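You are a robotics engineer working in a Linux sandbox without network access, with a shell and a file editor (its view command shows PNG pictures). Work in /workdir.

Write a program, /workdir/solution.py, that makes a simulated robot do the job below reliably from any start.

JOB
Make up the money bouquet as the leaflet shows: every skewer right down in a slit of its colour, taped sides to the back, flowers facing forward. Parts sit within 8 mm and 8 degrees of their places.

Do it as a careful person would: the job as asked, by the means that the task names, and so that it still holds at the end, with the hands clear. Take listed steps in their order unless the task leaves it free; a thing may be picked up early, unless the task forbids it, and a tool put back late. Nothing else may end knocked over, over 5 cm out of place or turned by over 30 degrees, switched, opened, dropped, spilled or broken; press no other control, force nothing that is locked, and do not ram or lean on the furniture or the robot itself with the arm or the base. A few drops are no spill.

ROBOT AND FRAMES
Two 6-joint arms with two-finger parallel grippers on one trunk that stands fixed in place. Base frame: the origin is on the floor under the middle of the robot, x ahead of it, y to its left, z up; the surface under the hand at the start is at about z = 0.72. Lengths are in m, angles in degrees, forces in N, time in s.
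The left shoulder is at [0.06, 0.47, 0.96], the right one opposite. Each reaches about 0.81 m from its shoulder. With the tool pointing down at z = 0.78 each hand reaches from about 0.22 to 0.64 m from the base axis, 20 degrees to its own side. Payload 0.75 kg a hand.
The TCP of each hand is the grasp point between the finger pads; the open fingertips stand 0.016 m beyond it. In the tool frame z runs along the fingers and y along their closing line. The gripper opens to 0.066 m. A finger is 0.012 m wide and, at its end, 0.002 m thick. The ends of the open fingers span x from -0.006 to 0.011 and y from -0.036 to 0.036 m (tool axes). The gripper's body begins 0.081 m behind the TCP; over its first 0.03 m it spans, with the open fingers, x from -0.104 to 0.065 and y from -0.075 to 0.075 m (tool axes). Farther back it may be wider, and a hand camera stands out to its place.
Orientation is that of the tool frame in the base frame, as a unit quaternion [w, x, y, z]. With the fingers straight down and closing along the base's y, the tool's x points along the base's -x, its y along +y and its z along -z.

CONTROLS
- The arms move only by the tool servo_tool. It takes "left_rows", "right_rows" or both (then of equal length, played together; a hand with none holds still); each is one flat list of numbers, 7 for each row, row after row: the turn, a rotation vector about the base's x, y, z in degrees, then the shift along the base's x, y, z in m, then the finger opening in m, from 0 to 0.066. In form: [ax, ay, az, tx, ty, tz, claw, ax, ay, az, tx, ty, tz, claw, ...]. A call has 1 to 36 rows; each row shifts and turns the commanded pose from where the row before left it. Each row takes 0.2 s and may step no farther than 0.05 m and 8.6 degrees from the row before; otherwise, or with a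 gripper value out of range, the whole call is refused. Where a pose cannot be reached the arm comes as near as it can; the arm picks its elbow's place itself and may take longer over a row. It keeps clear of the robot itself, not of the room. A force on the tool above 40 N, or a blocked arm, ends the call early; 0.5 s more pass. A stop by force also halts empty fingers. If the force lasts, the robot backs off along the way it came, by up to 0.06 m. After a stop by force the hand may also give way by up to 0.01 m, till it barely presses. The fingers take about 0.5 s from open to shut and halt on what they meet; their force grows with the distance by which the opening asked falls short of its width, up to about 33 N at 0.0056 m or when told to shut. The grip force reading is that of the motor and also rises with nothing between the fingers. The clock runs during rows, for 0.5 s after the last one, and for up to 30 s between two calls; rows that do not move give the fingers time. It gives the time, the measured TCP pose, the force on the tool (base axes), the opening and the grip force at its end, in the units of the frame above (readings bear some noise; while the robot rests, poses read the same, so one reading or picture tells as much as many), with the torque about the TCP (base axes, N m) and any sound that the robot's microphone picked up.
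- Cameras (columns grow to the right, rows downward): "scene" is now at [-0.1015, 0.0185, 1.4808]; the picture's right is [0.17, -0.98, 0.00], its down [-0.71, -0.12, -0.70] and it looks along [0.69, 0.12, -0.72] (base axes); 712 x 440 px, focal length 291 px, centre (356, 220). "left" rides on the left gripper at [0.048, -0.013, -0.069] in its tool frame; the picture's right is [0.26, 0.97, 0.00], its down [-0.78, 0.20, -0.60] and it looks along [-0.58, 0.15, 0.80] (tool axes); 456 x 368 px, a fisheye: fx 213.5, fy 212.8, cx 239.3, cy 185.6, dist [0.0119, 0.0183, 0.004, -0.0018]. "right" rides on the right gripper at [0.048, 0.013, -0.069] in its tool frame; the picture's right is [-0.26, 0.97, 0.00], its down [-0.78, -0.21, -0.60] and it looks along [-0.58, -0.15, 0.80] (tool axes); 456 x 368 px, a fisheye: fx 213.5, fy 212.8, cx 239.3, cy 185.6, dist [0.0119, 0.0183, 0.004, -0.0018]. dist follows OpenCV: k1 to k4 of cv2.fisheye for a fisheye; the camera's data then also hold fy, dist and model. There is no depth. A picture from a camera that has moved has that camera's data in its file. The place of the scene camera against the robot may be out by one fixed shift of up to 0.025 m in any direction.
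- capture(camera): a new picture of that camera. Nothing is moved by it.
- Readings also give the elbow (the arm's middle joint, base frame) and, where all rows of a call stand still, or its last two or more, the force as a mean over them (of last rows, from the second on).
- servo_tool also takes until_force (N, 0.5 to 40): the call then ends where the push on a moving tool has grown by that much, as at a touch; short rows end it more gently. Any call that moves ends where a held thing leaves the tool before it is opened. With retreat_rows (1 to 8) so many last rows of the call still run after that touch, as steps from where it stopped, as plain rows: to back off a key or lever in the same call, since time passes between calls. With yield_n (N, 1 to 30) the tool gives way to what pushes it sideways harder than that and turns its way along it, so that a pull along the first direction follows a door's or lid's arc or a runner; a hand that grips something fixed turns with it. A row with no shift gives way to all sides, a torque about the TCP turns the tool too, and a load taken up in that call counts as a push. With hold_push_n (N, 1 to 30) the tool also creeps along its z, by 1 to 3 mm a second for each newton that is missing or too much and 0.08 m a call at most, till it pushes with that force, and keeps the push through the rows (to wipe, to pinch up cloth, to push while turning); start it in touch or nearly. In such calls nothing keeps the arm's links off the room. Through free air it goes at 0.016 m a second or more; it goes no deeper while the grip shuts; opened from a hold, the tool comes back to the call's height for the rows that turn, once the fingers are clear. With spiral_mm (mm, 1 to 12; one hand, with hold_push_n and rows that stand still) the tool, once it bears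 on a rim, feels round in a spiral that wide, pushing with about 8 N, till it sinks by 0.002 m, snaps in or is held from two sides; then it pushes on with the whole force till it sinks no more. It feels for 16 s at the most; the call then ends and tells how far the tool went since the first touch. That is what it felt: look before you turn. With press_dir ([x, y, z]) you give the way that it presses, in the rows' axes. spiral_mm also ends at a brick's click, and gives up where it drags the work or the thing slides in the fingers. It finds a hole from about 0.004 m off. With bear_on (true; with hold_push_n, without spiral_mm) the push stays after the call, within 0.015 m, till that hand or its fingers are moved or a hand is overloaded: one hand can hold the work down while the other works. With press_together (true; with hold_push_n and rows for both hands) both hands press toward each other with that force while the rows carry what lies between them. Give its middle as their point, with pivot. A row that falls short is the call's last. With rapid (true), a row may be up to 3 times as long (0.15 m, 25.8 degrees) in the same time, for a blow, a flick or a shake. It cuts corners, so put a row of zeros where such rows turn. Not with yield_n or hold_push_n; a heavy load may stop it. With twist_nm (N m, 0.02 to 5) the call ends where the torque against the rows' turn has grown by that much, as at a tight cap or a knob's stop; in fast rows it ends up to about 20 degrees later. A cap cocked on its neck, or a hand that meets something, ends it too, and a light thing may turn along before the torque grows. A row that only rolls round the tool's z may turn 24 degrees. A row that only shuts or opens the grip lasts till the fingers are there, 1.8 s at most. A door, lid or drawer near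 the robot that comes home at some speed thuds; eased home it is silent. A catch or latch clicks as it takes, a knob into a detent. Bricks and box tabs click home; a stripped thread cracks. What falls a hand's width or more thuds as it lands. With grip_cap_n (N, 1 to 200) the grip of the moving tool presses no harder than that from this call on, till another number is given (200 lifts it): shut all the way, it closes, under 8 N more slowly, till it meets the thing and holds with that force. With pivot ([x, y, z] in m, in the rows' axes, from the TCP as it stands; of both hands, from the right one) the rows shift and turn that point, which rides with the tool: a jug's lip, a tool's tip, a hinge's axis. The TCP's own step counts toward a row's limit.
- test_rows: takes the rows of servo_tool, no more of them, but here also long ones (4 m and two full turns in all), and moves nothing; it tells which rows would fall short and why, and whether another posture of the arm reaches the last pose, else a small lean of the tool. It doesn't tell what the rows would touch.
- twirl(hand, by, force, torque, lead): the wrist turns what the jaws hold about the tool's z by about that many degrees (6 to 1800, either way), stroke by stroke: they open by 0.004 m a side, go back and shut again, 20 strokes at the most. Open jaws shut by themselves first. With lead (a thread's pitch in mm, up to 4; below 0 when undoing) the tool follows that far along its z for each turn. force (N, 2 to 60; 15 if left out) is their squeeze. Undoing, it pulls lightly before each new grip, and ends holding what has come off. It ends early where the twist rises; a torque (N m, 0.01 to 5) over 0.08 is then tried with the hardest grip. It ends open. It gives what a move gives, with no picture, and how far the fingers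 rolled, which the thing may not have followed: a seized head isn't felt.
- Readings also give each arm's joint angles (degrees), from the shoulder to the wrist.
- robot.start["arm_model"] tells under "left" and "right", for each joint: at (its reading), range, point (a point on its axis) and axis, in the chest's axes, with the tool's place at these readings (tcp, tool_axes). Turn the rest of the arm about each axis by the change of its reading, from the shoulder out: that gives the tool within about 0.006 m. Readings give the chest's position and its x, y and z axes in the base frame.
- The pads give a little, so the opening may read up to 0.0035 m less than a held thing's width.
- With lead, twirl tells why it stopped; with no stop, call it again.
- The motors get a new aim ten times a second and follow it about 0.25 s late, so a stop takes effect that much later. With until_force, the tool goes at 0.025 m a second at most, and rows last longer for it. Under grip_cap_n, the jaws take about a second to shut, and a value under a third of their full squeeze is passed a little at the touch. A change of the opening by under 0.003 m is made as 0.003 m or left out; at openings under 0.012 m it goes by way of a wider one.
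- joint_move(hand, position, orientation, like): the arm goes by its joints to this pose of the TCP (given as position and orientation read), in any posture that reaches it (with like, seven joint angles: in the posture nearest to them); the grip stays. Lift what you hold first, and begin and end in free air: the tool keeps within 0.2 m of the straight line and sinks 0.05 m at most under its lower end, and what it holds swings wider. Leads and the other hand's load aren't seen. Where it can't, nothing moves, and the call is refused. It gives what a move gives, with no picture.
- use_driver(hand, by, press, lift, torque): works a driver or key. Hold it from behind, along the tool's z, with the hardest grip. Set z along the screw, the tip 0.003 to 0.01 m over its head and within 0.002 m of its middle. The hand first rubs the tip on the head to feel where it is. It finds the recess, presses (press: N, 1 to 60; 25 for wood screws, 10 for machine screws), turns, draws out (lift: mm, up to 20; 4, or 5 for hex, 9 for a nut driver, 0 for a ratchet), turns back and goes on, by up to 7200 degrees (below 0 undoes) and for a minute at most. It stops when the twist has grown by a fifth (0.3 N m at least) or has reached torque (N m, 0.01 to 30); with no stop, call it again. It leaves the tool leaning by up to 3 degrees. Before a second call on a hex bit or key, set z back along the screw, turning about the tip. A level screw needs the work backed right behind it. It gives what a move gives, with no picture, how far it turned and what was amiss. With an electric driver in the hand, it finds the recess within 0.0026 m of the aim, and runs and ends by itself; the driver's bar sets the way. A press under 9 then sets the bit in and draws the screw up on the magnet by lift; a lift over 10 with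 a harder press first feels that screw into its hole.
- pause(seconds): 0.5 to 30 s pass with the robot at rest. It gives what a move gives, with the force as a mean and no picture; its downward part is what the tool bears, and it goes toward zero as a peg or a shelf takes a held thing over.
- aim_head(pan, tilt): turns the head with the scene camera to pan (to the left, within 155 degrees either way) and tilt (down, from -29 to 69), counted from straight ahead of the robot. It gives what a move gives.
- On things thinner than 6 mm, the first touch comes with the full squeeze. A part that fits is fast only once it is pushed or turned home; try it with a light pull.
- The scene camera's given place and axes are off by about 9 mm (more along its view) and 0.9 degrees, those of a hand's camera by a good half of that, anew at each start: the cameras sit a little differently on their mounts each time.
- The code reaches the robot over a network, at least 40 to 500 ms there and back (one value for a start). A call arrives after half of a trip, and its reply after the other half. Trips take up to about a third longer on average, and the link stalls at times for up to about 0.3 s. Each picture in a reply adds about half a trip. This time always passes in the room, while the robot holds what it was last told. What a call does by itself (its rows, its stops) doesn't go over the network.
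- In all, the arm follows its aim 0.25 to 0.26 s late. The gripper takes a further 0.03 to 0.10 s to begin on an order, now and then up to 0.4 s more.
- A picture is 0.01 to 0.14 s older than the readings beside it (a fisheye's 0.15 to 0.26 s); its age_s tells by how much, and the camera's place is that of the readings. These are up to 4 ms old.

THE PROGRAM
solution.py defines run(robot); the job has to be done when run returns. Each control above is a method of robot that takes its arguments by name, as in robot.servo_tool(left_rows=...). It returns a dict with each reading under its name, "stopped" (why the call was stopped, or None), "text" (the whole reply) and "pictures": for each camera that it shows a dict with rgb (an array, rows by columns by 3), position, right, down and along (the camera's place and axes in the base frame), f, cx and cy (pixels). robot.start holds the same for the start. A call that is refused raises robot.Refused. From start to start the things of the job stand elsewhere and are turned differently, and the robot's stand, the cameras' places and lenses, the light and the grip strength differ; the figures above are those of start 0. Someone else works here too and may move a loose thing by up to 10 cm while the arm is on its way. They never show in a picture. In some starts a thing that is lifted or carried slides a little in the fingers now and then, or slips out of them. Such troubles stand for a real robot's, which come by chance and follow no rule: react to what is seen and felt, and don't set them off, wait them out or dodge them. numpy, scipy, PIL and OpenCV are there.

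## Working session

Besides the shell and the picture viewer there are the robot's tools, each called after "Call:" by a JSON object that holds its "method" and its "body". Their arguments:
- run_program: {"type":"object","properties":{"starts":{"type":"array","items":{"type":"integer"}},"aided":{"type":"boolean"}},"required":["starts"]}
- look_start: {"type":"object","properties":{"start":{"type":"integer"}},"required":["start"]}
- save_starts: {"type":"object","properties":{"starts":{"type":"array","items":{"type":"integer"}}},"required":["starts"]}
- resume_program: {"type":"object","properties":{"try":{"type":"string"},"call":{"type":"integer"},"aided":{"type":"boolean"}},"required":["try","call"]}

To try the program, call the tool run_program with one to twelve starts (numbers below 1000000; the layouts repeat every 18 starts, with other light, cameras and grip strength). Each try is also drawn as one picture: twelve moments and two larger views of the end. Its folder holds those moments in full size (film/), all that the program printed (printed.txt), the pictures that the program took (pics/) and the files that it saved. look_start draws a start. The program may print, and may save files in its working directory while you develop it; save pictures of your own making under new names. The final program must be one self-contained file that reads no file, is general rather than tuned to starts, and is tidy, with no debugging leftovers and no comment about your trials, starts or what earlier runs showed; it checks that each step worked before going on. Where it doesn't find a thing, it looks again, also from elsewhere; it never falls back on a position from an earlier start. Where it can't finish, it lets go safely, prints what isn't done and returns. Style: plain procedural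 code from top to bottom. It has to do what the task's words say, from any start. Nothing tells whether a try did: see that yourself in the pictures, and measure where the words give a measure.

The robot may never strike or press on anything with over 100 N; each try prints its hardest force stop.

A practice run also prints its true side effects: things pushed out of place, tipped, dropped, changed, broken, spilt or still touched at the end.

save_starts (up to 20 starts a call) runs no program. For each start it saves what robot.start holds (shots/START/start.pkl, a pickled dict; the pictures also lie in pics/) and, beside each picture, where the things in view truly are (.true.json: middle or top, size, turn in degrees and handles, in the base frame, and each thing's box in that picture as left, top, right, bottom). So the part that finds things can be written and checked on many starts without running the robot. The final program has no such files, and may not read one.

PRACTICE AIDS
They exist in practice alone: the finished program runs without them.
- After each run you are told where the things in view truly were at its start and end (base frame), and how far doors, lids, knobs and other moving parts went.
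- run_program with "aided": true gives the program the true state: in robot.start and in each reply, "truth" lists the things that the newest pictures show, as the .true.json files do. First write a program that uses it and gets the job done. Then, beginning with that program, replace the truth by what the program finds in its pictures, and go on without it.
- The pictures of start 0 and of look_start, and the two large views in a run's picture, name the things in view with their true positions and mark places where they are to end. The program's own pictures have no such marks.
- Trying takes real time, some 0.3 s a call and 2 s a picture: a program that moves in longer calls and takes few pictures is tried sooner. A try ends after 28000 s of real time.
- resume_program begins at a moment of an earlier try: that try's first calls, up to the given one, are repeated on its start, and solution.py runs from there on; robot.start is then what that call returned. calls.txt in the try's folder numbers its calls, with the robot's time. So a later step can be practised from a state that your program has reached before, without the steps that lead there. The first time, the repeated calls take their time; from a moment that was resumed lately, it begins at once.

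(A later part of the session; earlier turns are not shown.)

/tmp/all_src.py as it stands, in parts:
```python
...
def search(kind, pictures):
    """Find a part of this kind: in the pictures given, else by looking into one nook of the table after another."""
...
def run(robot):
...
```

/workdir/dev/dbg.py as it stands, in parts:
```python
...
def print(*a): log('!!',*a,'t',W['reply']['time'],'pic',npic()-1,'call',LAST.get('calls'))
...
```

```bash
cd /workdir; cat > dev/bad.py <<'E'
"""bad.py RUN [width]: only the slits with something unusual"""
import sys,subprocess,re
out=subprocess.run(['python3','/workdir/dev/sum.py',sys.argv[1],'0','11',sys.argv[2] if len(sys.argv)>2 else '420'],capture_output=True,text=True).stdout
for l in out.splitlines():
    if l.startswith('==') or re.search(r'!\[(?!! the bouquet)|STOP|E-|M-|PRESS|SND|time|Trace| x',l): print(l)
E
python3 dev/bad.py 035 400
```

```text
== 035_start12
0 (154s) K:lface(s226,a60,u) >front(s74,p20,u) PUTr E+ STOP:None ['row 1 REFUSED STOP:None ['row 1 REFUSED M+ STOP:None ['row 1 REFUSED STOP:None ['row 1 REFUSED STOP:None ['row 1 REFUSED D33.0/32.9
3 (203s) K:lfront(s49,p35,u) PUTl E+ M+ D17.9/18.9 PRESSl D29.8/30.4 PRESSl D32.4/33.0
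10 (765s) K:redge(s38,p-180,u) >face(s100,a120,f) PUTl ![the slit is out of reach] >edge(s18,p-160,u) >face(s100,a120,f) PUTl STOPleft ![ipped out of the fingers] settle+ K:rtips(s23,p-20,u<0,0>) STOP:None ["row 12 STOP:None ["row 5 STOP:None ["row 12 ![ee way for the right arm] K:rtips(s47,p-30,u<0,0>) STOP:None ["row 2 ![the hand met something] K:rtips(s63,p-20,u<0,0>) STOP40 ![ingers closed on nothing] K
11 (888s) K:ledge(s18,p160,u) >face(s100,a60,f) PUTr E+ x M-(22) x*2 fihF x fihF ![is no longer in the hand] settle-*2 STOP40 ![sy is nowhere to be seen] REFUSED*3 ![sy is nowhere to be seen] STOPleft settle+ K:none ![ is no way to pick it up] K:none ![ is no way to pick it up] K:none ![ is no way to pick it up] K:none ![ is no way to pick it up] K:none ![ is no way to pick it up] FAILED ![the slits in red,
== 035_start13
7 (536s) K:rface(s152,a30,f) >front(s68,p20,u) PUTl ![the slit is out of reach] >face(s152,a165,u) >front(s68,p20,u) PUTl ![the slit is out of reach] >face(s152,a165,u) >front(s68,p20,u) PUTl E+ M+ D23.0/23.0 ![reached to press it home] D23.0/23.0 ![reached to press it home] D22.5/23.0 ![reached to press it home] D22.7/23.0 ![reached to press it home] D23.1/23.0 ![reached to press it home] D22.9/23.0 ![rea
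10 (227s) K:redge(s18,p-180,u) >face(s100,a120,f) PUTl E+ M+(11) D23.8/23.0 ![reached to press it home] D24.3/23.0 ![reached to press it home] D23.6/23.0 ![reached to press it home] D23.8/23.0 ![reached to press it home] D24.3/23.0 ![reached to press it home] D24.8/23.0 ![reached to press it home] D24.7/23.0 ![reached to press it home] D23.4/23.0 ![reached to press it home] FAILED
11 (265s) K:redge(s18,p160,u) >edge(s48,p-20,f) >face(s100,a60,f) REFUSED PUTr E+ M+(19) D35.3/34.1 ![the slits in purple, red]
== 035_start14
1 (332s) K:lface(s226,a150,f) >front(s49,p30,u) PUTr x*4 fihF fihT ![has moved in the fingers] PUTr E+ M+ D32.4/33.6
5 (1152s) K:rface(s156,a60,u) >edge(s18,p-120,u) >front(s58,p30,u) PUTr STOPleft ![ipped out of the fingers] x ![it is not where it was] x ![it is not where it was] x ![it is not where it was] x ![it is not where it was] x ![it is not where it was] ![rs is nowhere to be seen] settle-*2 ![rs is nowhere to be seen] FAILED
11 (364s) K:redge(s48,p160,u) ![ingers closed on nothing] x ![it is not where it was] settle+ K:redge(s68,p160,u) >edge(s18,p-60,u) >face(s100,a75,u) PUTr ![ee way for the right arm] PUTr E+ M+(16) D31.4/30.1 ![one: the slits in yellow]
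== 035_start15
4 (225s) K:lface(s226,a150,f) >front(s49,p35,u) PUTr E-*2 E+ M+ D33.4/32.8
11 (892s) K:ledge(s38,p-180,u) >face(s100,a75,u) PUTr x*2 ![the slit is out of reach] >edge(s18,p-160,u) >face(s100,a75,u) REFUSED ![ingers closed on nothing] >face(s100,a75,u) ![ingers closed on nothing] >face(s100,a75,u) REFUSED*2 ![ingers closed on nothing] >face(s100,a75,u) ![ingers closed on nothing] >face(s100,a75,u) ![ingers closed on nothing] >face(s100,a75,u) REFUSED ![ingers closed on nothing] >fa
== 035_start16
0 (163s) K:lfront(s72,p40,u) PUTl E- E+ M+ D32.4/32.9
11 (68s) K:redge(s48,p160,u) ![ is no way into the slit]*8 FAILED ![one: the slits in orange]
== 035_start17
1 (182s) K:lface(s226,a150,f) >front(s49,p30,u) STOP:None ["row 5 PUTr E+ M+ D32.5/33.5
4 (164s) K:lface(s226,a150,f) >front(s49,p35,u) PUTr E- E+ M+ D33.1/33.4
7 (308s) K:rface(s152,a60,u) >edge(s18,p-120,u) ![ingers closed on nothing] >edge(s18,p-120,u) >front(s63,p25,u) PUTr E+ M+ D33.6/33.2
== 035_start21
4 (118s) K:lface(s226,a150,f) >front(s49,p35,u) ![he grasp is out of reach] ![ is no way into the slit]*7 FAILED
11 (100s) K:ledge(s58,p160,u) >face(s100,a60,f) ![he grasp is out of reach] ![ is no way into the slit]*7 FAILED ![he slits in pink, orange]
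== 035_start22
2 (184s) K:lface(s226,a75,f) >front(s49,p25,u) REFUSED*3 ![ree way for the left arm] >front(s49,p25,u) PUTr E+ M+ D32.8/33.3
== 035_start24
7 (215s) K:rface(s152,a60,u) >edge(s18,p-120,u) >front(s63,p25,u) PUTr E+ M+ D30.0/29.2 ![reached to press it home] D37.1/29.2
10 (1068s) K:rtips(s63,p170,f<0,0>) >face(s100,a120,f) PUTl E+ x M-(26) x*2 fihF x fihF ![is no longer in the hand] settle-*5 STOPleft ![sy is nowhere to be seen] settle+ K:ltips(s63,p140,f<32,0>) >edge(s18,p-60,u) >face(s100,a120,f) PUTl STOPleft ![ipped out of the fingers] settle+ K:ledge(s18,p-40,u) >edge(s58,p-180,u) >face(s100,a120,f) PUTl E+ M+(14) DNone/33.1 D34.2/33.1
11 (394s) K:ledge(s18,p-180,u) >face(s100,a60,f) PUTr STOPleft ![ipped out of the fingers] settle+ K:ltips(s15,p-150,u<0,0>) >face(s100,a60,f) PUTr E+ M+(15) DNone/33.4 D36.8/33.4 ![! the bouquet is made up]
== 035_start25
10 (460s) K:ltips(s63,p160,u<0,-18>) >edge(s18,p-60,u) >face(s100,a120,f) PUTl STOPleft ![ipped out of the fingers] settle+ K:redge(s18,p-160,u) >face(s100,a120,f) PUTl E+ M+(24) DNone/34.0 D33.8/34.0
11 (943s) K:rtips(s55,p-40,u<15,0>) >edge(s18,p-120,f) x fihT ![has moved in the fingers] >edge(s18,p-160,u) >face(s100,a75,u) PUTr STOPleft ![ipped out of the fingers] settle+ K:ledge(s18,p-140,f) >face(s100,a75,u) PUTr STOPleft ![ipped out of the fingers] settle- settle+ K:ledge(s18,p-140,u) >face(s100,a75,u) ![ingers closed on nothing] >face(s100,a75,u) ![ingers closed on nothing] >face(s100,a75,u) REFUS
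== 035_start28
10 (559s) K:redge(s38,p-140,f) >face(s100,a120,f) x fihT ![has moved in the fingers] >face(s100,a120,f) ![he grasp is out of reach] >face(s100,a120,f) REFUSED ![ingers closed on nothing] >face(s100,a120,f) ![ingers closed on nothing] >face(s100,a120,f) REFUSED ![ingers closed on nothing] >face(s100,a120,f) REFUSED ![ingers closed on nothing] >face(s100,a120,f) ![ingers closed on nothing] >face(s100,a120,f) 
11 (194s) K:ltips(s39,p-180,u<0,0>) >face(s100,a75,u) PUTr E+ M+(20) D34.4/34.0 ![t done: the slits in red]
== 035_start29
1 (228s) K:lface(s226,a150,f) >front(s49,p30,u) PUTr E+ M+ STOP:None ['row 1*3 D32.6/33.3
3 (159s) K:lfront(s49,p40,u) PUTl E-*2 E+ M+ D32.5/33.1
5 (239s) K:rface(s156,a60,u) >edge(s18,p-120,u) >front(s58,p30,u) ![he grasp is out of reach] >front(s68,p20,u) ![he grasp is out of reach] ![ is no way into the slit]*6 FAILED STOP:None ["row 7
7 (579s) K:rface(s152,a60,u) >edge(s18,p-120,u) STOPleft ![ipped out of the fingers] settle-*4 settle+ x ![it is not where it was] settle+ K:rtips(s15,p-30,u<0,0>) >face(s152,a15,u) ![ee way for the right arm] >face(s152,a15,u) ![ee way for the right arm] >face(s152,a15,u) ![ee way for the right arm] >face(s152,a15,u) ![ee way for the right arm] >face(s152,a15,u) ![ee way for the right arm] >face(s152,a15,
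10 (126s) K:none ![ is no way to pick it up] K:none ![ is no way to pick it up] K:none ![ is no way to pick it up] K:none ![ is no way to pick it up] K:none ![ is no way to pick it up] K:none ![ is no way to pick it up] K:none ![ is no way to pick it up] K:none ![ is no way to pick it up] FAILED
11 (899s) K:redge(s68,p-180,u) >edge(s18,p-60,u) >face(s100,a75,u) PUTr x STOPleft ![ipped out of the fingers] settle- settle+ K:redge(s18,p-120,u) >edge(s58,p-0,u) >face(s100,a75,u) ![ingers closed on nothing] >face(s100,a75,u) REFUSED STOPleft ![the hand met something] >face(s100,a75,u) STOPleft ![the hand met something] >face(s100,a75,u) REFUSED ![ingers closed on nothing] >face(s100,a75,u) ![he grasp is
```

```bash
cd /workdir; wc -l src/*.py; cat src/i_handle.py
```

```text
   212 src/a_head.py
   198 src/b_move.py
   161 src/c_plate.py
   257 src/d_room.py
   239 src/e_route.py
   149 src/f_look.py
   278 src/g_stick.py
   291 src/h_find.py
   284 src/i_handle.py
   121 src/j_job.py
  2190 total


# ---------------------------------------------------------------- handling

GENTLE_GRIP, LIGHT_GRIP = 15, 6


def touch_down(hand):
    """Lower the fingertips till they rest lightly on what is under them."""
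    height = tool(hand)[2, 3]
    for count in range(1, 8):
        creep(hand, UP * -0.002)
        if tool(hand)[2, 3] > height - 0.002 * count + 0.005:
            return


def close_on(part, hand, grasp, lightly=False):
    """Come up to a part and take hold of it; gives the part's pose in the tool's frame."""
    T = squared_up(part, grasp) @ grasp['G']
    heading, short = approach(grasp, T), 0.005 * (grasp['style'] == 'tips')
    if (not glide(hand, shifted(T, -0.028 * heading))
            or norm(home_in(hand, shifted(T, -short * heading), heading, (0.022, 0.014, 0.006))) > 0.005):
        raise Trouble('the hand met something')
    if short:
        touch_down(hand)
    before, soft = squared_up(part, grasp), by_body(grasp) and KINDS[part['kind']][4] > 0.01
    grip(hand, 0.0, grip_cap_n=LIGHT_GRIP if lightly else GENTLE_GRIP if soft else 200)
    if grip(hand, 0.0) < (0.003 if soft else -1 if by_body(grasp) else 0.0015):
        raise Trouble('the fingers closed on nothing')
    # The pads square the part up and centre it between them.
    hold = inverse(tool(hand)) @ before
    squared = nudge([*np.cross(hold[:3, :3] @ grasp['G'][:3, 1], (0, 1, 0)), 0, 0, 0])[:3, :3] @ hold[:3, :3]
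    spot = apply(grasp['G'], (0, 0, 0.007))
    return frame(squared, apply(hold, spot) * (1, 0, 1) - squared @ spot)


def by_body(grasp):
    return grasp['style'] == 'face'


def let_go(hand, opening, by):
    """Open the fingers and draw them back."""
    grip(hand, opening, grip_cap_n=200)
    for share in (1, 0.5):
        path = straight(hand, joints(hand), backed(tool(hand), by * share))
        if path:
            follow(hand, path, 0.012, learn=0.3)
            return


def take(part, hand, grasp, lightly=False):
    """Take hold of a part that stands or lies."""
    part['tried'].append(grasp)
    grip(hand, grasp['claw'], grip_cap_n=200)
    way = way_to(part, hand, grasp, surroundings(without=part))
    if not way:
        raise Trouble('the grasp is out of reach')
    travel(hand, way[1])
    if not part['sunk'] and in_view(part, hand) and not glance(part, hand):
        raise Trouble('it is no longer where it was')
    try:
        part.update(hold=close_on(part, hand, grasp, lightly), hand=hand, last_hand=hand, grasp=grasp)
    except Trouble:
        let_go(hand, grasp['claw'], 0.04)
        raise


# Tilts and twists, in degrees, that free a jammed skewer, and the force along it meanwhile.
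SHAKES = [(0, 0, 0), (0, 0, 0), (0, 1.5, 3), (0, -1.5, -3), (2, 0, 0), (-2, 0, 0), (0, 3, -3), (0, -3, 3)]
SHAKE_FORCE = 5


def slide(part, mouth, goal):
    """Move a held part along a slit till its point is at height goal over the mouth, or it jams; gives the height."""
    hand, shakes, stalled = part['hand'], list(SHAKES), False
    height = apply(inverse(mouth), pose_of(part)[:3, 3])[2]
    sign = np.sign(goal - height)
    while shakes and (goal - height) * sign > 0.0015:
        step = sign * 0.003 if stalled else np.clip(goal - height, -0.009, 0.013)
        aim = mouth @ nudge([*np.radians(shakes[0]), 0, 0, 0]) @ frame(p=(0, 0, height + step))
        path = straight(hand, joints(hand), aim @ inverse(part['hold']))
        if path:
            follow(hand, path, 0.005, learn=0, force=stalled * sign * SHAKE_FORCE * mouth[:3, 2])
        before, height = height, apply(inverse(mouth), pose_of(part)[:3, 3])[2]
        stalled = (height - before) * sign < 0.002
        if stalled:
            shakes = shakes[1:] if abs(goal - height) > 0.0065 else []
    return height


def ease_off(hand):
    """Stop pushing."""
    follow(hand, [joints(hand)], learn=0)


def pick_up(part, hand, grasp):
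    take(part, hand, grasp)
    mouth, depth = raised(pose_of(part), part['sunk']), part['sunk']
    if not depth:
        glide(hand, shifted(tool(hand), first_move(part)), 0.006, learn=0)
    elif slide(part, mouth, 0.018) < 0.005:
        slide(part, mouth, -depth)
        ease_off(hand)
        part['hand'] = None
        let_go(hand, grasp['claw'], 0.04)
        raise Trouble('the skewer sticks in the rack')
    part['sunk'] = 0


def as_held(part):
    return dict(part['grasp'], G=inverse(part['hold']), real=True)


def measure_held(part, by_plate=False):
    """Measure how a part sits in the hand; a part that is gone is forgotten."""
    hand = part['hand']
    if examine(part, OTHER[hand], 0.005, 0.06, by_plate):
        return
    still_gripped = by_body(part['grasp']) or W['reply'][hand + '_opening'] > 0.0015
    if still_gripped and (find_in_hand(part) or find_in_hand(part)):
        raise Trouble('it has moved in the fingers')
    forget(part)
    raise Trouble('it is no longer in the hand')


def pass_on(part, takes):
    """Pass a part to the other hand, which is to take it by this grasp."""
    giver, taker = part['hand'], OTHER[part['hand']]
    place = meeting(part, giver, as_held(part), takes)
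    if not place:
        raise Trouble('no place to pass it on')
    park(taker)
    travel(giver, place[2])
    grip(taker, takes['claw'], grip_cap_n=200)
    measure_held(part)
    T = pose_of(part) @ takes['G']
    way = manage(taker, [backed(T, 0.06), T], surroundings(without=part), takes['claw'], 0.01)
    if not way or hands_apart(giver, as_held(part), takes) < 0.002:
        raise Trouble('the grasp is out of reach')
    travel(taker, way[1])
    try:
        hold, opening = close_on(part, taker, takes), part['grasp']['claw']
    except Trouble:
        let_go(taker, takes['claw'], 0.06)
        raise
    part.update(hand=taker, last_hand=taker, hold=hold, grasp=takes)
    let_go(giver, opening, 0.06)
    park(giver)


def tip_in(slit, part):
    """The skewer's point in the slit's frame."""
    return (inverse(slit_frame(slit)) @ pose_of(part))[:3, 3]


def over(part, slit, spot):
    """The tool's pose that holds a skewer parallel to a slit, with its point at this spot of the slit's frame."""
    return slit_frame(slit) @ frame(p=spot) @ inverse(part['hold'])


def line_up(part, slit, aim):
    """Bring the point close over a slit's mouth and measure it there against the marks; False if it is not seen."""
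    hand = part['hand']
    glide(hand, over(part, slit, (*aim, 0.02)))
    home_in(hand, over(part, slit, (*aim, 0.009)), -slit_frame(slit)[:3, 2], (0.005,), part['hold'][:3, 3], 0.0015)
    return examine(part, OTHER[hand], 0.002, 0.025, by_plate=True, fine=0.0007)


def peck(part, slit, aim):
    """Lower the point into the mouth under a light push, each time that it is well centred; False if it stays outside."""
    hand, S, lag = part['hand'], slit_frame(slit), 0
    tip = tip_in(slit, part)
    for count in range(16):
        miss = aim - tip[:2]
        if lag or tip[2] < 0.005 and (abs(miss) < np.array([0.0007, 0.0009]) * (1 + 0.1 * count)).all():
            step = np.r_[0.5 * miss * (tip[2] > 0), -0.003]
        else:
            step = np.r_[0.7 * miss, np.clip(0.0035 - tip[2], -0.003, 0.002 * (tip[2] < 0.002))]
        if not lag:
            note_trim(hand)
            pressed_from = tip[:2]
        creep(hand, S[:3, :3] @ step, part['hold'][:3, 3], rotvec(S[:3, :3] @ pose_of(part)[:3, :3].T) * 0.7 * (count == 0))
        before, tip = tip, tip_in(slit, part)
        if lag or step[2] == -0.003 and tip[2] < 0.002:
            lag = max(lag + tip[2] - before[2] + 0.003, 1e-6)
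        if tip[2] < -0.006 or lag > (0.0055 if norm(tip[:2] - pressed_from) > 0.0018 else 0.012):
            break
    return tip[2] < -0.0045


def gone_in(part, slit):
    """Push a skewer on that seems to have found its slit; whether it is really in."""
    hold = part['hold']
    depth = -slide(part, slit_frame(slit), -0.017)
    if depth < 0.0095:
        return False
    part.update(sunk=depth, slit=slit, pose=raised(slit_frame(slit), -depth))
    if by_body(part['grasp']):
        # A body may have turned in the fingers instead.
        ease_off(part['hand'])
        seen = examine(part, OTHER[part['hand']], 0.003, 0.04, by_plate=True, fine=0.0015) and runs_into(slit, pose_of(part))
        part['hold'] = hold
        return seen
    return True


def push(part, depth):
    """Push a held part down its slit, as far as depth or till it stops; then ease off and let go."""
    hand, S = part['hand'], slit_frame(part['slit'])
    if by_body(part['grasp']):
        grip(hand, 0.0, grip_cap_n=LIGHT_GRIP)
    depth = min(-slide(part, S, -depth - 0.003 * (depth > SLIT_DEPTH)), SLIT_DEPTH)
    ease_off(hand)
    part.update(pose=raised(S, -depth), hand=None, sunk=depth)
    let_go(hand, loose(part['kind'], part['grasp']), 0.05)


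ASIDE = np.array([(0, 0), (0, 0), (0, 0), (1.5, 0), (-1.5, 0), (0, 2), (0, -2), (0, 0)]) / 1000


def put_in(part, slit):
    """Put a held part into a slit, with the other hand's camera looking on."""
    hand, S = part['hand'], slit_frame(slit)
    way = way_in(part, slit, hand, as_held(part), surroundings(without=part))
    park(OTHER[hand])
    travel(hand, way[1])
    grip(OTHER[hand], 0.04, grip_cap_n=200)
    W['bound_for'][hand] = [solve(hand, over(part, slit, (0, 0, -way[2])), np.sign(way[1][4]))]
    measure_held(part, by_plate=True)
    for aside in ASIDE:
        way = way_in(part, slit, hand, as_held(part), surroundings(without=part))
        if not way:
            raise Trouble('the slit is out of reach')
        # A leaning slit's mouth is wider on the side that it leans to.
        aim = aside + (0, 0.0016 * np.sin(np.radians(SLITS[slit][4])))
        try:
            seen = line_up(part, slit, aim)
            entered = seen and peck(part, slit, aim) and gone_in(part, slit)
        except Trouble:
            if part['hand'] and tip_in(slit, part)[2] < 0.02:
                slide(part, S, 0.025)
                part.update(sunk=0, slit=None)
            raise
        doubtful = part['sunk'] or not seen
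        # A skewer that cannot be drawn back is in the slit after all.
        if entered or slide(part, S, 0.025 if doubtful else 0.016) < 0.005:
            part.update(sunk=max(-tip_in(slit, part)[2], 0.001), slit=slit)
            push(part, way[2])
            return
        part.update(sunk=0, slit=None)
        if doubtful:
            measure_held(part, by_plate=True)
    raise Trouble('the skewer does not find its slit')


def press_home(part):
    """Take a part that is not right down lightly, and push it on."""
    ways = ways_to(part)
    if not ways:
        raise Trouble('it cannot be reached to press it home')
    _, hand, grasp = min(ways, key=lambda way: way[0] + 7 * way[2]['height'])
    park(OTHER[hand])
    take(part, hand, grasp, lightly=True)
    push(part, SLIT_DEPTH + 0.002)


def put_down(part):
    """Let go of a held part as low over a free spot of the table as the arm can bring it."""
    hand, claw, options = part['hand'], part['grasp']['claw'], []
    scene, load = surroundings(hand, without=part), load_of(hand)
    balls = np.vstack([load, hand_balls(hand, claw)])
    for _ in range(1500):
        R = aimed(*RANDOM.uniform((-90, 30, -180), (90, 90, 180)))
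        middle, lowest = R @ load[:, :3].mean(0), (balls[:, :3] @ R[2] - balls[:, 3]).min()
        spot = apply(W['plate'], (*RANDOM.uniform((-0.18, -0.15), (-0.11, 0.15)), 0.008 - TABLE_DROP))
        q = posture(hand, frame(R, spot - (*middle[:2], lowest)), RANDOM.choice((1, -1)))
        if q is not None and clearance(hand, q, scene, claw, load)[0] > 0.006:
            options.append((middle[2] - lowest, q))
    if not options:
        raise Trouble('there is no room to put it down')
    park(OTHER[hand])
    travel(hand, min(options, key=first)[1])
    forget(part)
    let_go(hand, claw, 0.06)
```

```bash
cd /workdir; cat src/j_job.py; cat src/e_route.py
```

```text
# ---------------------------------------------------------------- the job

def kind_for(slit):
    return next(kind for kind in KINDS if KINDS[kind][0] == SLITS[slit][0])


def part_for(slit):
    """The part that is in a slit, else the one that is held for it, else the foremost free one of its colour."""
    parts = [part for part in W['parts'] if part['kind'] == kind_for(slit) and part['slit'] in (slit, None)]
    return min(parts, key=lambda part: (part['slit'] is None, not part['hand'], len(part['tried']) // 3, part['pose'][0, 3]),
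               default=None)


def fetch(part, slit):
    """Measure a free part and pick it up in the way that suits its slit."""
    hand = hand_for(part['pose'][:3, 3])
    park(OTHER[hand])
    grip(hand, 0.04, grip_cap_n=200)
    if not examine(part, hand, *((0.006, 0.03) if part['sunk'] else (0.005, 0.08))):
        forget(part)
        raise Trouble('it is not where it was')
    pick = best_pick(part, slit, ways_in(part, slit))
    if not pick:
        part['tried'] += W['grasps'][part['kind']][:3]
        raise Trouble('there is no way to pick it up')
    park(OTHER[pick[1]])
    pick_up(part, pick[1], pick[2][0])


def carry_on(part, slit):
    """Put a held part into its slit, or pass it on if another grasp is better for that."""
    hand, grasp = part['hand'], as_held(part)
    options = onward(part, slit, hand, grasp, ways_in(part, slit), True)
    chain = next((chain for _, chain in options[:12] if workable(part, hand, [grasp] + chain)), None)
    if chain is None:
        raise Trouble('there is no way into the slit')
    if chain:
        pass_on(part, chain[0])
    else:
        put_in(part, slit)


def is_home(part):
    """Whether a part is seen to be right down in its slit."""
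    hand = part['last_hand']
    park(OTHER[hand])
    grip(hand, 0.04, grip_cap_n=200)
    eyes = []
    for _ in range(5):
        depth = seen_depth(part, hand, eyes)
        if depth is not None:
            part['sunk'] = depth
            return depth > SLIT_DEPTH - 0.003
    forget(part)
    raise Trouble('it is not seen in its slit')


def fill(slit):
    """Get a part of the slit's colour right down into it; False if that does not work out."""
    troubles = 0
    for _ in range(30):
        part, W['bound_for'] = part_for(slit), {hand: [] for hand in HANDS}
        try:
            if part is None:
                search(kind_for(slit), [])
            elif part['hand']:
                carry_on(part, slit)
            elif part['slit'] is None:
                fetch(part, slit)
            elif is_home(part):
                return True
            else:
                press_home(part)
        except Trouble as trouble:
            print('%s slit: %s' % (SLITS[slit][0], trouble))
            troubles += 1
            if troubles > 7:
                break
    return False


def free_hands():
    """Put down what is still held and take both hands away; False if that does not work out."""
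    try:
        for part in filter(None, map(held, HANDS)):
            put_down(part)
        for hand in HANDS:
            park(hand)
    except Trouble as trouble:
        print('hands: %s' % trouble)
    return not any(map(held, HANDS))


def prepare():
    """Raise the hands, find the plate, calibrate the arms on it and find the parts."""
    for hand in HANDS:
        by_joints(hand, joints(hand))
        follow(hand, [joints(hand) - (0, 0.22, 0, 0, 0, 0)], learn=0)
        grip(hand, 0.04)
    W['plate'] = find_plate()
    survey(learn_the_arms())


def run(robot):
    wake(robot)
    W['grasps'] = {kind: stick_grasps(kind) + face_grasps(kind) for kind in KINDS}
    undone = list(range(len(SLITS)))
    try:
        prepare()
        for slit in list(undone):
            if fill(slit):
                undone.remove(slit)
            elif not free_hands():
                break
    except (Trouble, robot.Refused) as trouble:
        print('stopped: %s' % trouble)
    if 'plate' in W:
        free_hands()
    print('not done: the slits in ' + ', '.join(SLITS[slit][0] for slit in undone) if undone else 'the bouquet is made up')


# ---------------------------------------------------------------- choosing grasps

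def stick_grasps(kind):
    """Ways to pinch a skewer's edges. Each has the tool's pose in the part's frame and the opening to come with."""
    found, own_body = [], obstacles(part_boxes(kind, np.eye(4))[1:])
    for count, height in enumerate(np.arange(KINDS[kind][2] - 0.012, 0.015, -0.0025)):
        for heading, pitch, roll in product((0, 180), range(-60, 61, 5), (0, 180)):
            front = heading == roll == 0 and 15 <= pitch <= 50 and height > 0.04 and (count < 10 or count % 2)
            G = frame(aimed(heading, pitch, roll), (0, 0, height)) @ frame(p=(0, 0, -0.008))
            if (front or pitch % 20 == count % 4 == 0) and hand_clearance('left', [G], own_body, 0.006) > 0.002:
                found.append({'G': G, 'claw': 0.022, 'style': 'front' if front else 'edge', 'height': height})
    return found


def face_grasps(kind):
    """Ways to pinch a body's faces."""
    _, length, body, width, thickness = KINDS[kind]
    found, rim = [], 0.033 if kind in PACKETS else 0.02
    for height in np.linspace(length - rim, body + rim, int((length - body - 2 * rim + 0.04) / 0.045) + 1):
        for angle, roll in product(range(-30, 211, 15), (0, 180)):
            R = aimed(90, angle, roll)
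            if abs(R[2, 2]) < 0.75 or height > length - 0.04:
                spot = STICK_HALF[0] - thickness / 2, -R[1, 2] * max(width / 2 - rim, 0), height
                found.append({'G': frame(R, spot) @ frame(p=(0, 0, -0.005)), 'claw': thickness + 0.022, 'style': 'face',
                              'height': height})
    return found


def tip_grasps(kind, heading):
    """Ways to pinch a lying skewer with the very fingertips. Some come askew: the pads then turn it square."""
    found = []
    for height, pitch, roll in product(np.arange(0.015, KINDS[kind][2] - 0.016, 0.008), range(-50, 51, 10), (0, 180)):
        R, at = aimed(heading, pitch, roll), frame(p=(0, 0, height))
        corner = max([(x, 0, 0.016) for x in (-0.003, 0.01)], key=lambda end: (R @ end)[0] * np.sign(R[0, 2]))
        G = frame(R, np.array([STICK_HALF[0] * np.sign(R[0, 2]), 0, height]) - R @ corner)
        for slew, tilt in ((0, 0), (15, 0), (-15, 0), (32, 0), (-32, 0), (0, 18), (0, -18)):
            found.append({'G': G, 'claw': 0.022, 'style': 'tips', 'height': height,
                          'skew': at @ frame(spin(0, slew) @ spin(2, tilt)) @ inverse(at),
                          'cost': 2 - abs(R[0, 2]) + abs(slew) / 50 + abs(tilt) / 18})
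    return found


def squared_up(part, grasp):
    """A part's pose once a grasp has closed on it."""
    return pose_of(part) @ grasp.get('skew', np.eye(4))


def approach(grasp, T):
    """The direction in which the tool comes to pose T."""
    return -UP if grasp['style'] == 'tips' else T[:3, 2]


def backed(T, by):
    return T @ frame(p=(0, 0, -by))


def raised(T, by):
    return T @ frame(p=(0, 0, by))


def strain(hand, q):
    """How awkward a posture is: near the end of a joint's range, stretched, or with a nearly straight wrist."""
    motor = q - W['offset'][hand]
    slack = np.r_[motor - JOINT_LOW, JOINT_HIGH - motor, abs(motor[4]) - LEAST_BEND]
    return np.maximum(0.2 - slack, 0).sum() * 3 + max(0.8 - q[2], 0)


def manage(hand, poses, scene, claw, least):
    """The arm's best way through some tool poses: a cost and the first posture, or None."""
    ways = []
    for bend in (1, -1):
        path = []
        for T in poses:
            path.append(posture(hand, T, bend))
            if path[-1] is None:
                break
        if path[-1] is not None and abs(np.diff(path, axis=0)).max(initial=0) < 1:
            room = clearance(hand, path, scene, claw).min()
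            if room > least:
                ways.append((max(strain(hand, q) for q in path) + 0.002 / (room - least + 0.002), path[0]))
    return min(ways, key=first, default=None)


def first(entry):
    return entry[0]


def slit_frame(slit):
    _, x, y, back, left = SLITS[slit]
    return W['plate'] @ frame(spin(1, back) @ spin(0, -left), (x / 1000, y / 1000, 0))


def before_slit(slit):
    """Where a part waits before it goes to its slit."""
    return shifted(raised(slit_frame(slit), 0.03), W['plate'][:3, 0] * -0.02)


def loose(kind, grasp):
    """The opening at which the fingers just let go."""
    return KINDS[kind][4] + 0.009 if grasp['style'] == 'face' else 0.014


# A skewer that is held near its point finds its slit far more surely than one held by the body.
STYLE_COST = {'front': 0, 'edge': 0.6, 'tips': 3, 'face': 3}


def way_in(part, slit, hand, grasp, scene):
    """Cost, waiting posture and the depth to which this grasp can put the part into the slit; or None."""
    S, G, claw = slit_frame(slit), grasp['G'], loose(part['kind'], grasp)
    room = 0.001 if grasp.get('real') else 0.004
    for depth in (0.035, 0.031, 0.027, 0.023, 0.02, 0.017)[:6 if grasp.get('real') else 5]:
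        low = raised(S, -depth) @ G
        if hand_clearance(hand, [low, backed(low, 0.012), backed(low, 0.025)], scene, claw) > room:
            way = manage(hand, [before_slit(slit) @ G, S @ G, low, backed(low, 0.05)], scene, claw - 0.008, room - 0.003)
            return way and (way[0] + 35 * (0.035 - depth) + 5 * grasp['height'] + STYLE_COST[grasp['style']], way[1], depth)
    return None


def ways_in(part, slit):
    """Cost, hand and grasp of the ways to put a part into a slit, best first."""
    if W.get('ways_in', [None])[0] != slit:
        scene = surroundings(without=part)
        ways = [(way_in(part, slit, hand, grasp, scene), hand, grasp) for hand, grasp in product(HANDS, W['grasps'][part['kind']])]
        W['ways_in'] = slit, sorted([(way[0], hand, grasp) for way, hand, grasp in ways if way], key=first)
    return W['ways_in'][1]


def first_move(part):
    """The move once a part is taken: down its own slit, out of the rack along the skewer, else straight up."""
    if part['slit'] is not None:
        return part['pose'][:3, 2] * (part['sunk'] - SLIT_DEPTH - 0.002)
    return part['pose'][:3, 2] * (part['sunk'] + 0.018) if part['sunk'] else UP * 0.03


def way_to(part, hand, grasp, scene):
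    """Cost and first posture of coming up to a standing or lying part by a grasp; or None."""
    from_above = grasp['style'] == 'tips'
    pose = shifted(squared_up(part, grasp), UP * 0.007 * from_above)
    T = pose @ grasp['G']
    poses = [shifted(T, -by * approach(grasp, T)) for by in (0.03 if from_above else 0.055, 0.022, 0)]
    if hand_clearance(hand, poses[1:], scene, grasp['claw']) < 0.001:
        return None
    way = manage(hand, poses + [shifted(T, first_move(part))], scene, grasp['claw'], 0.001)
    if way and from_above:
        body = part_balls(part['kind'], pose)
        body = body[body[:, 3] > 0.003]
        return way[0] + 100 * max((body[:, 3] - distance(body[:, :3], scene)).max(), 0), way[1]
    return way


def ways_to(part):
    """Cost, hand and grasp of the ways to take a part, best first. Those like ones that have failed cost more."""
    scene, ways = surroundings(without=part), []
    tips = [] if part['sunk'] else tip_grasps(part['kind'], 180 * (part['pose'][2, 0] > 0))
    for hand, grasp in product(HANDS, W['grasps'][part['kind']] + tips):
        way = way_to(part, hand, grasp, scene)
        if way:
            failed = sum(norm(gap(grasp['G'], tried['G']) * np.repeat([0.04, 1], 3)) < 0.02 for tried in part['tried'])
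            ways.append((way[0] + 0.5 * failed + grasp.get('cost', 0), hand, grasp))
    return sorted(ways, key=first)


def hands_apart(giver, gives, takes):
    """The least gap between the hands while one grasp gives way to another."""
    gaps = []
    for out, come in ((0, 0), (0, 0.03), (0, 0.06), (0.03, 0), (0.06, 0)):
        a, b = hand_balls(giver, gives['claw']), hand_balls(OTHER[giver], takes['claw'])
        d = cdist(apply(backed(gives['G'], out), a[:, :3]), apply(backed(takes['G'], come), b[:, :3]))
        gaps.append((d - a[:, 3:] - b[:, 3]).min())
    return min(gaps)


def meeting(part, giver, gives, takes, tries=250):
    """A place over the table to pass a part on: a cost, the part's pose, the giver's and the taker's posture."""
    taker, scene, best = OTHER[giver], surroundings(without=part), None
    balls, middle = part_balls(part['kind'], np.eye(4)), frame(p=(0, 0, -KINDS[part['kind']][1] / 2))
    for attempt in range(tries):
        if best and attempt % 2:
            H = best[1] @ nudge(RANDOM.normal(size=6) * np.repeat([0.15, 0.015], 3))
        else:
            hand, G = (giver, gives['G']) if attempt % 4 else (taker, takes['G'])
            R = aimed(-SIDE[hand] * RANDOM.uniform(0, 90), RANDOM.uniform(-10, 80), RANDOM.uniform(-180, 180)) @ G[:3, :3].T
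            H = frame(R, RANDOM.uniform((0.27, -0.15, 0.87), (0.5, 0.15, 1.08))) @ middle
        give, take = H @ gives['G'], H @ takes['G']
        a = manage(giver, [give, backed(give, 0.06)], scene, gives['claw'], 0.02)
        b = a and manage(taker, [backed(take, 0.06), take], scene, takes['claw'], 0.02)
        if not b or (distance(apply(H, balls[:, :3]), scene) - balls[:, 3]).min() < 0.025:
            continue
        centre = apply(inverse(W['plate']) @ H, -middle[:3, 3])
        cost = a[0] + b[0] + 3 * max(centre[2] - 0.1, 0) + 5 * max(-0.13 - centre[0], 0) + 0.2 * (1 - H[2, 2])
        if best is None or cost < best[0]:
            arms = [arm_balls(hand, q, 0.04) for hand, q in ((giver, a[1]), (taker, posture(taker, take, np.sign(b[1][4]))))]
            gaps = cdist(arms[0][0][0], arms[1][0][0]) - arms[0][1][:, None] - arms[1][1]
            if min(gaps[:10].min(), gaps[:, :10].min()) > 0.03:
                best = cost, H, a[1], b[1]
    return best


PASS_COST = 0.8


def onward(part, slit, hand, grasp, ins, twice):
    """The cheapest way from a grasp into the slit: its cost, and the grasps by which the part is passed on."""
    way = way_in(part, slit, hand, grasp, surroundings(without=part))
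    options = [(way[0], [])] if way else []
    for cost, takes in [(cost, takes) for cost, h, takes in ins if h != hand][:20]:
        apart = hands_apart(hand, grasp, takes)
        if apart > 0.007:
            options.append((cost + PASS_COST + 0.002 / apart, [takes]))
    own = [(cost, takes) for cost, h, takes in ins if h == hand][:4]
    if twice and own and min(options, key=first, default=[9])[0] > own[0][0] + 2 * PASS_COST:
        for between in W['grasps'][part['kind']][::3]:
            there = hands_apart(hand, grasp, between)
            for cost, takes in own if there > 0.01 else ():
                back = hands_apart(OTHER[hand], between, takes)
                if back > 0.01:
                    options.append((cost + 2 * PASS_COST + 0.004 / there + 0.004 / back, [between, takes]))
    return sorted(options, key=first)


def workable(part, hand, chain):
    """Whether there is a place for each passing on in a chain of grasps."""
    for gives, takes in zip(chain, chain[1:]):
        if not meeting(part, hand, gives, takes, 100):
            return False
        hand = OTHER[hand]
    return True


def best_pick(part, slit, ins):
    """The cost, hand and grasp with which to pick a part up for a slit; or None."""
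    outs, options = ways_to(part), []
    for twice, count in ((False, 60), (True, 3)):
        for hand in HANDS:
            for cost, _, grasp in [way for way in outs if way[1] == hand][:count]:
                options += [(cost + more, hand, [grasp] + chain) for more, chain in onward(part, slit, hand, grasp, ins, twice)[:3]]
    return next(((cost, hand, chain) for cost, hand, chain in sorted(options, key=first)[:15] if workable(part, hand, chain)), None)
```

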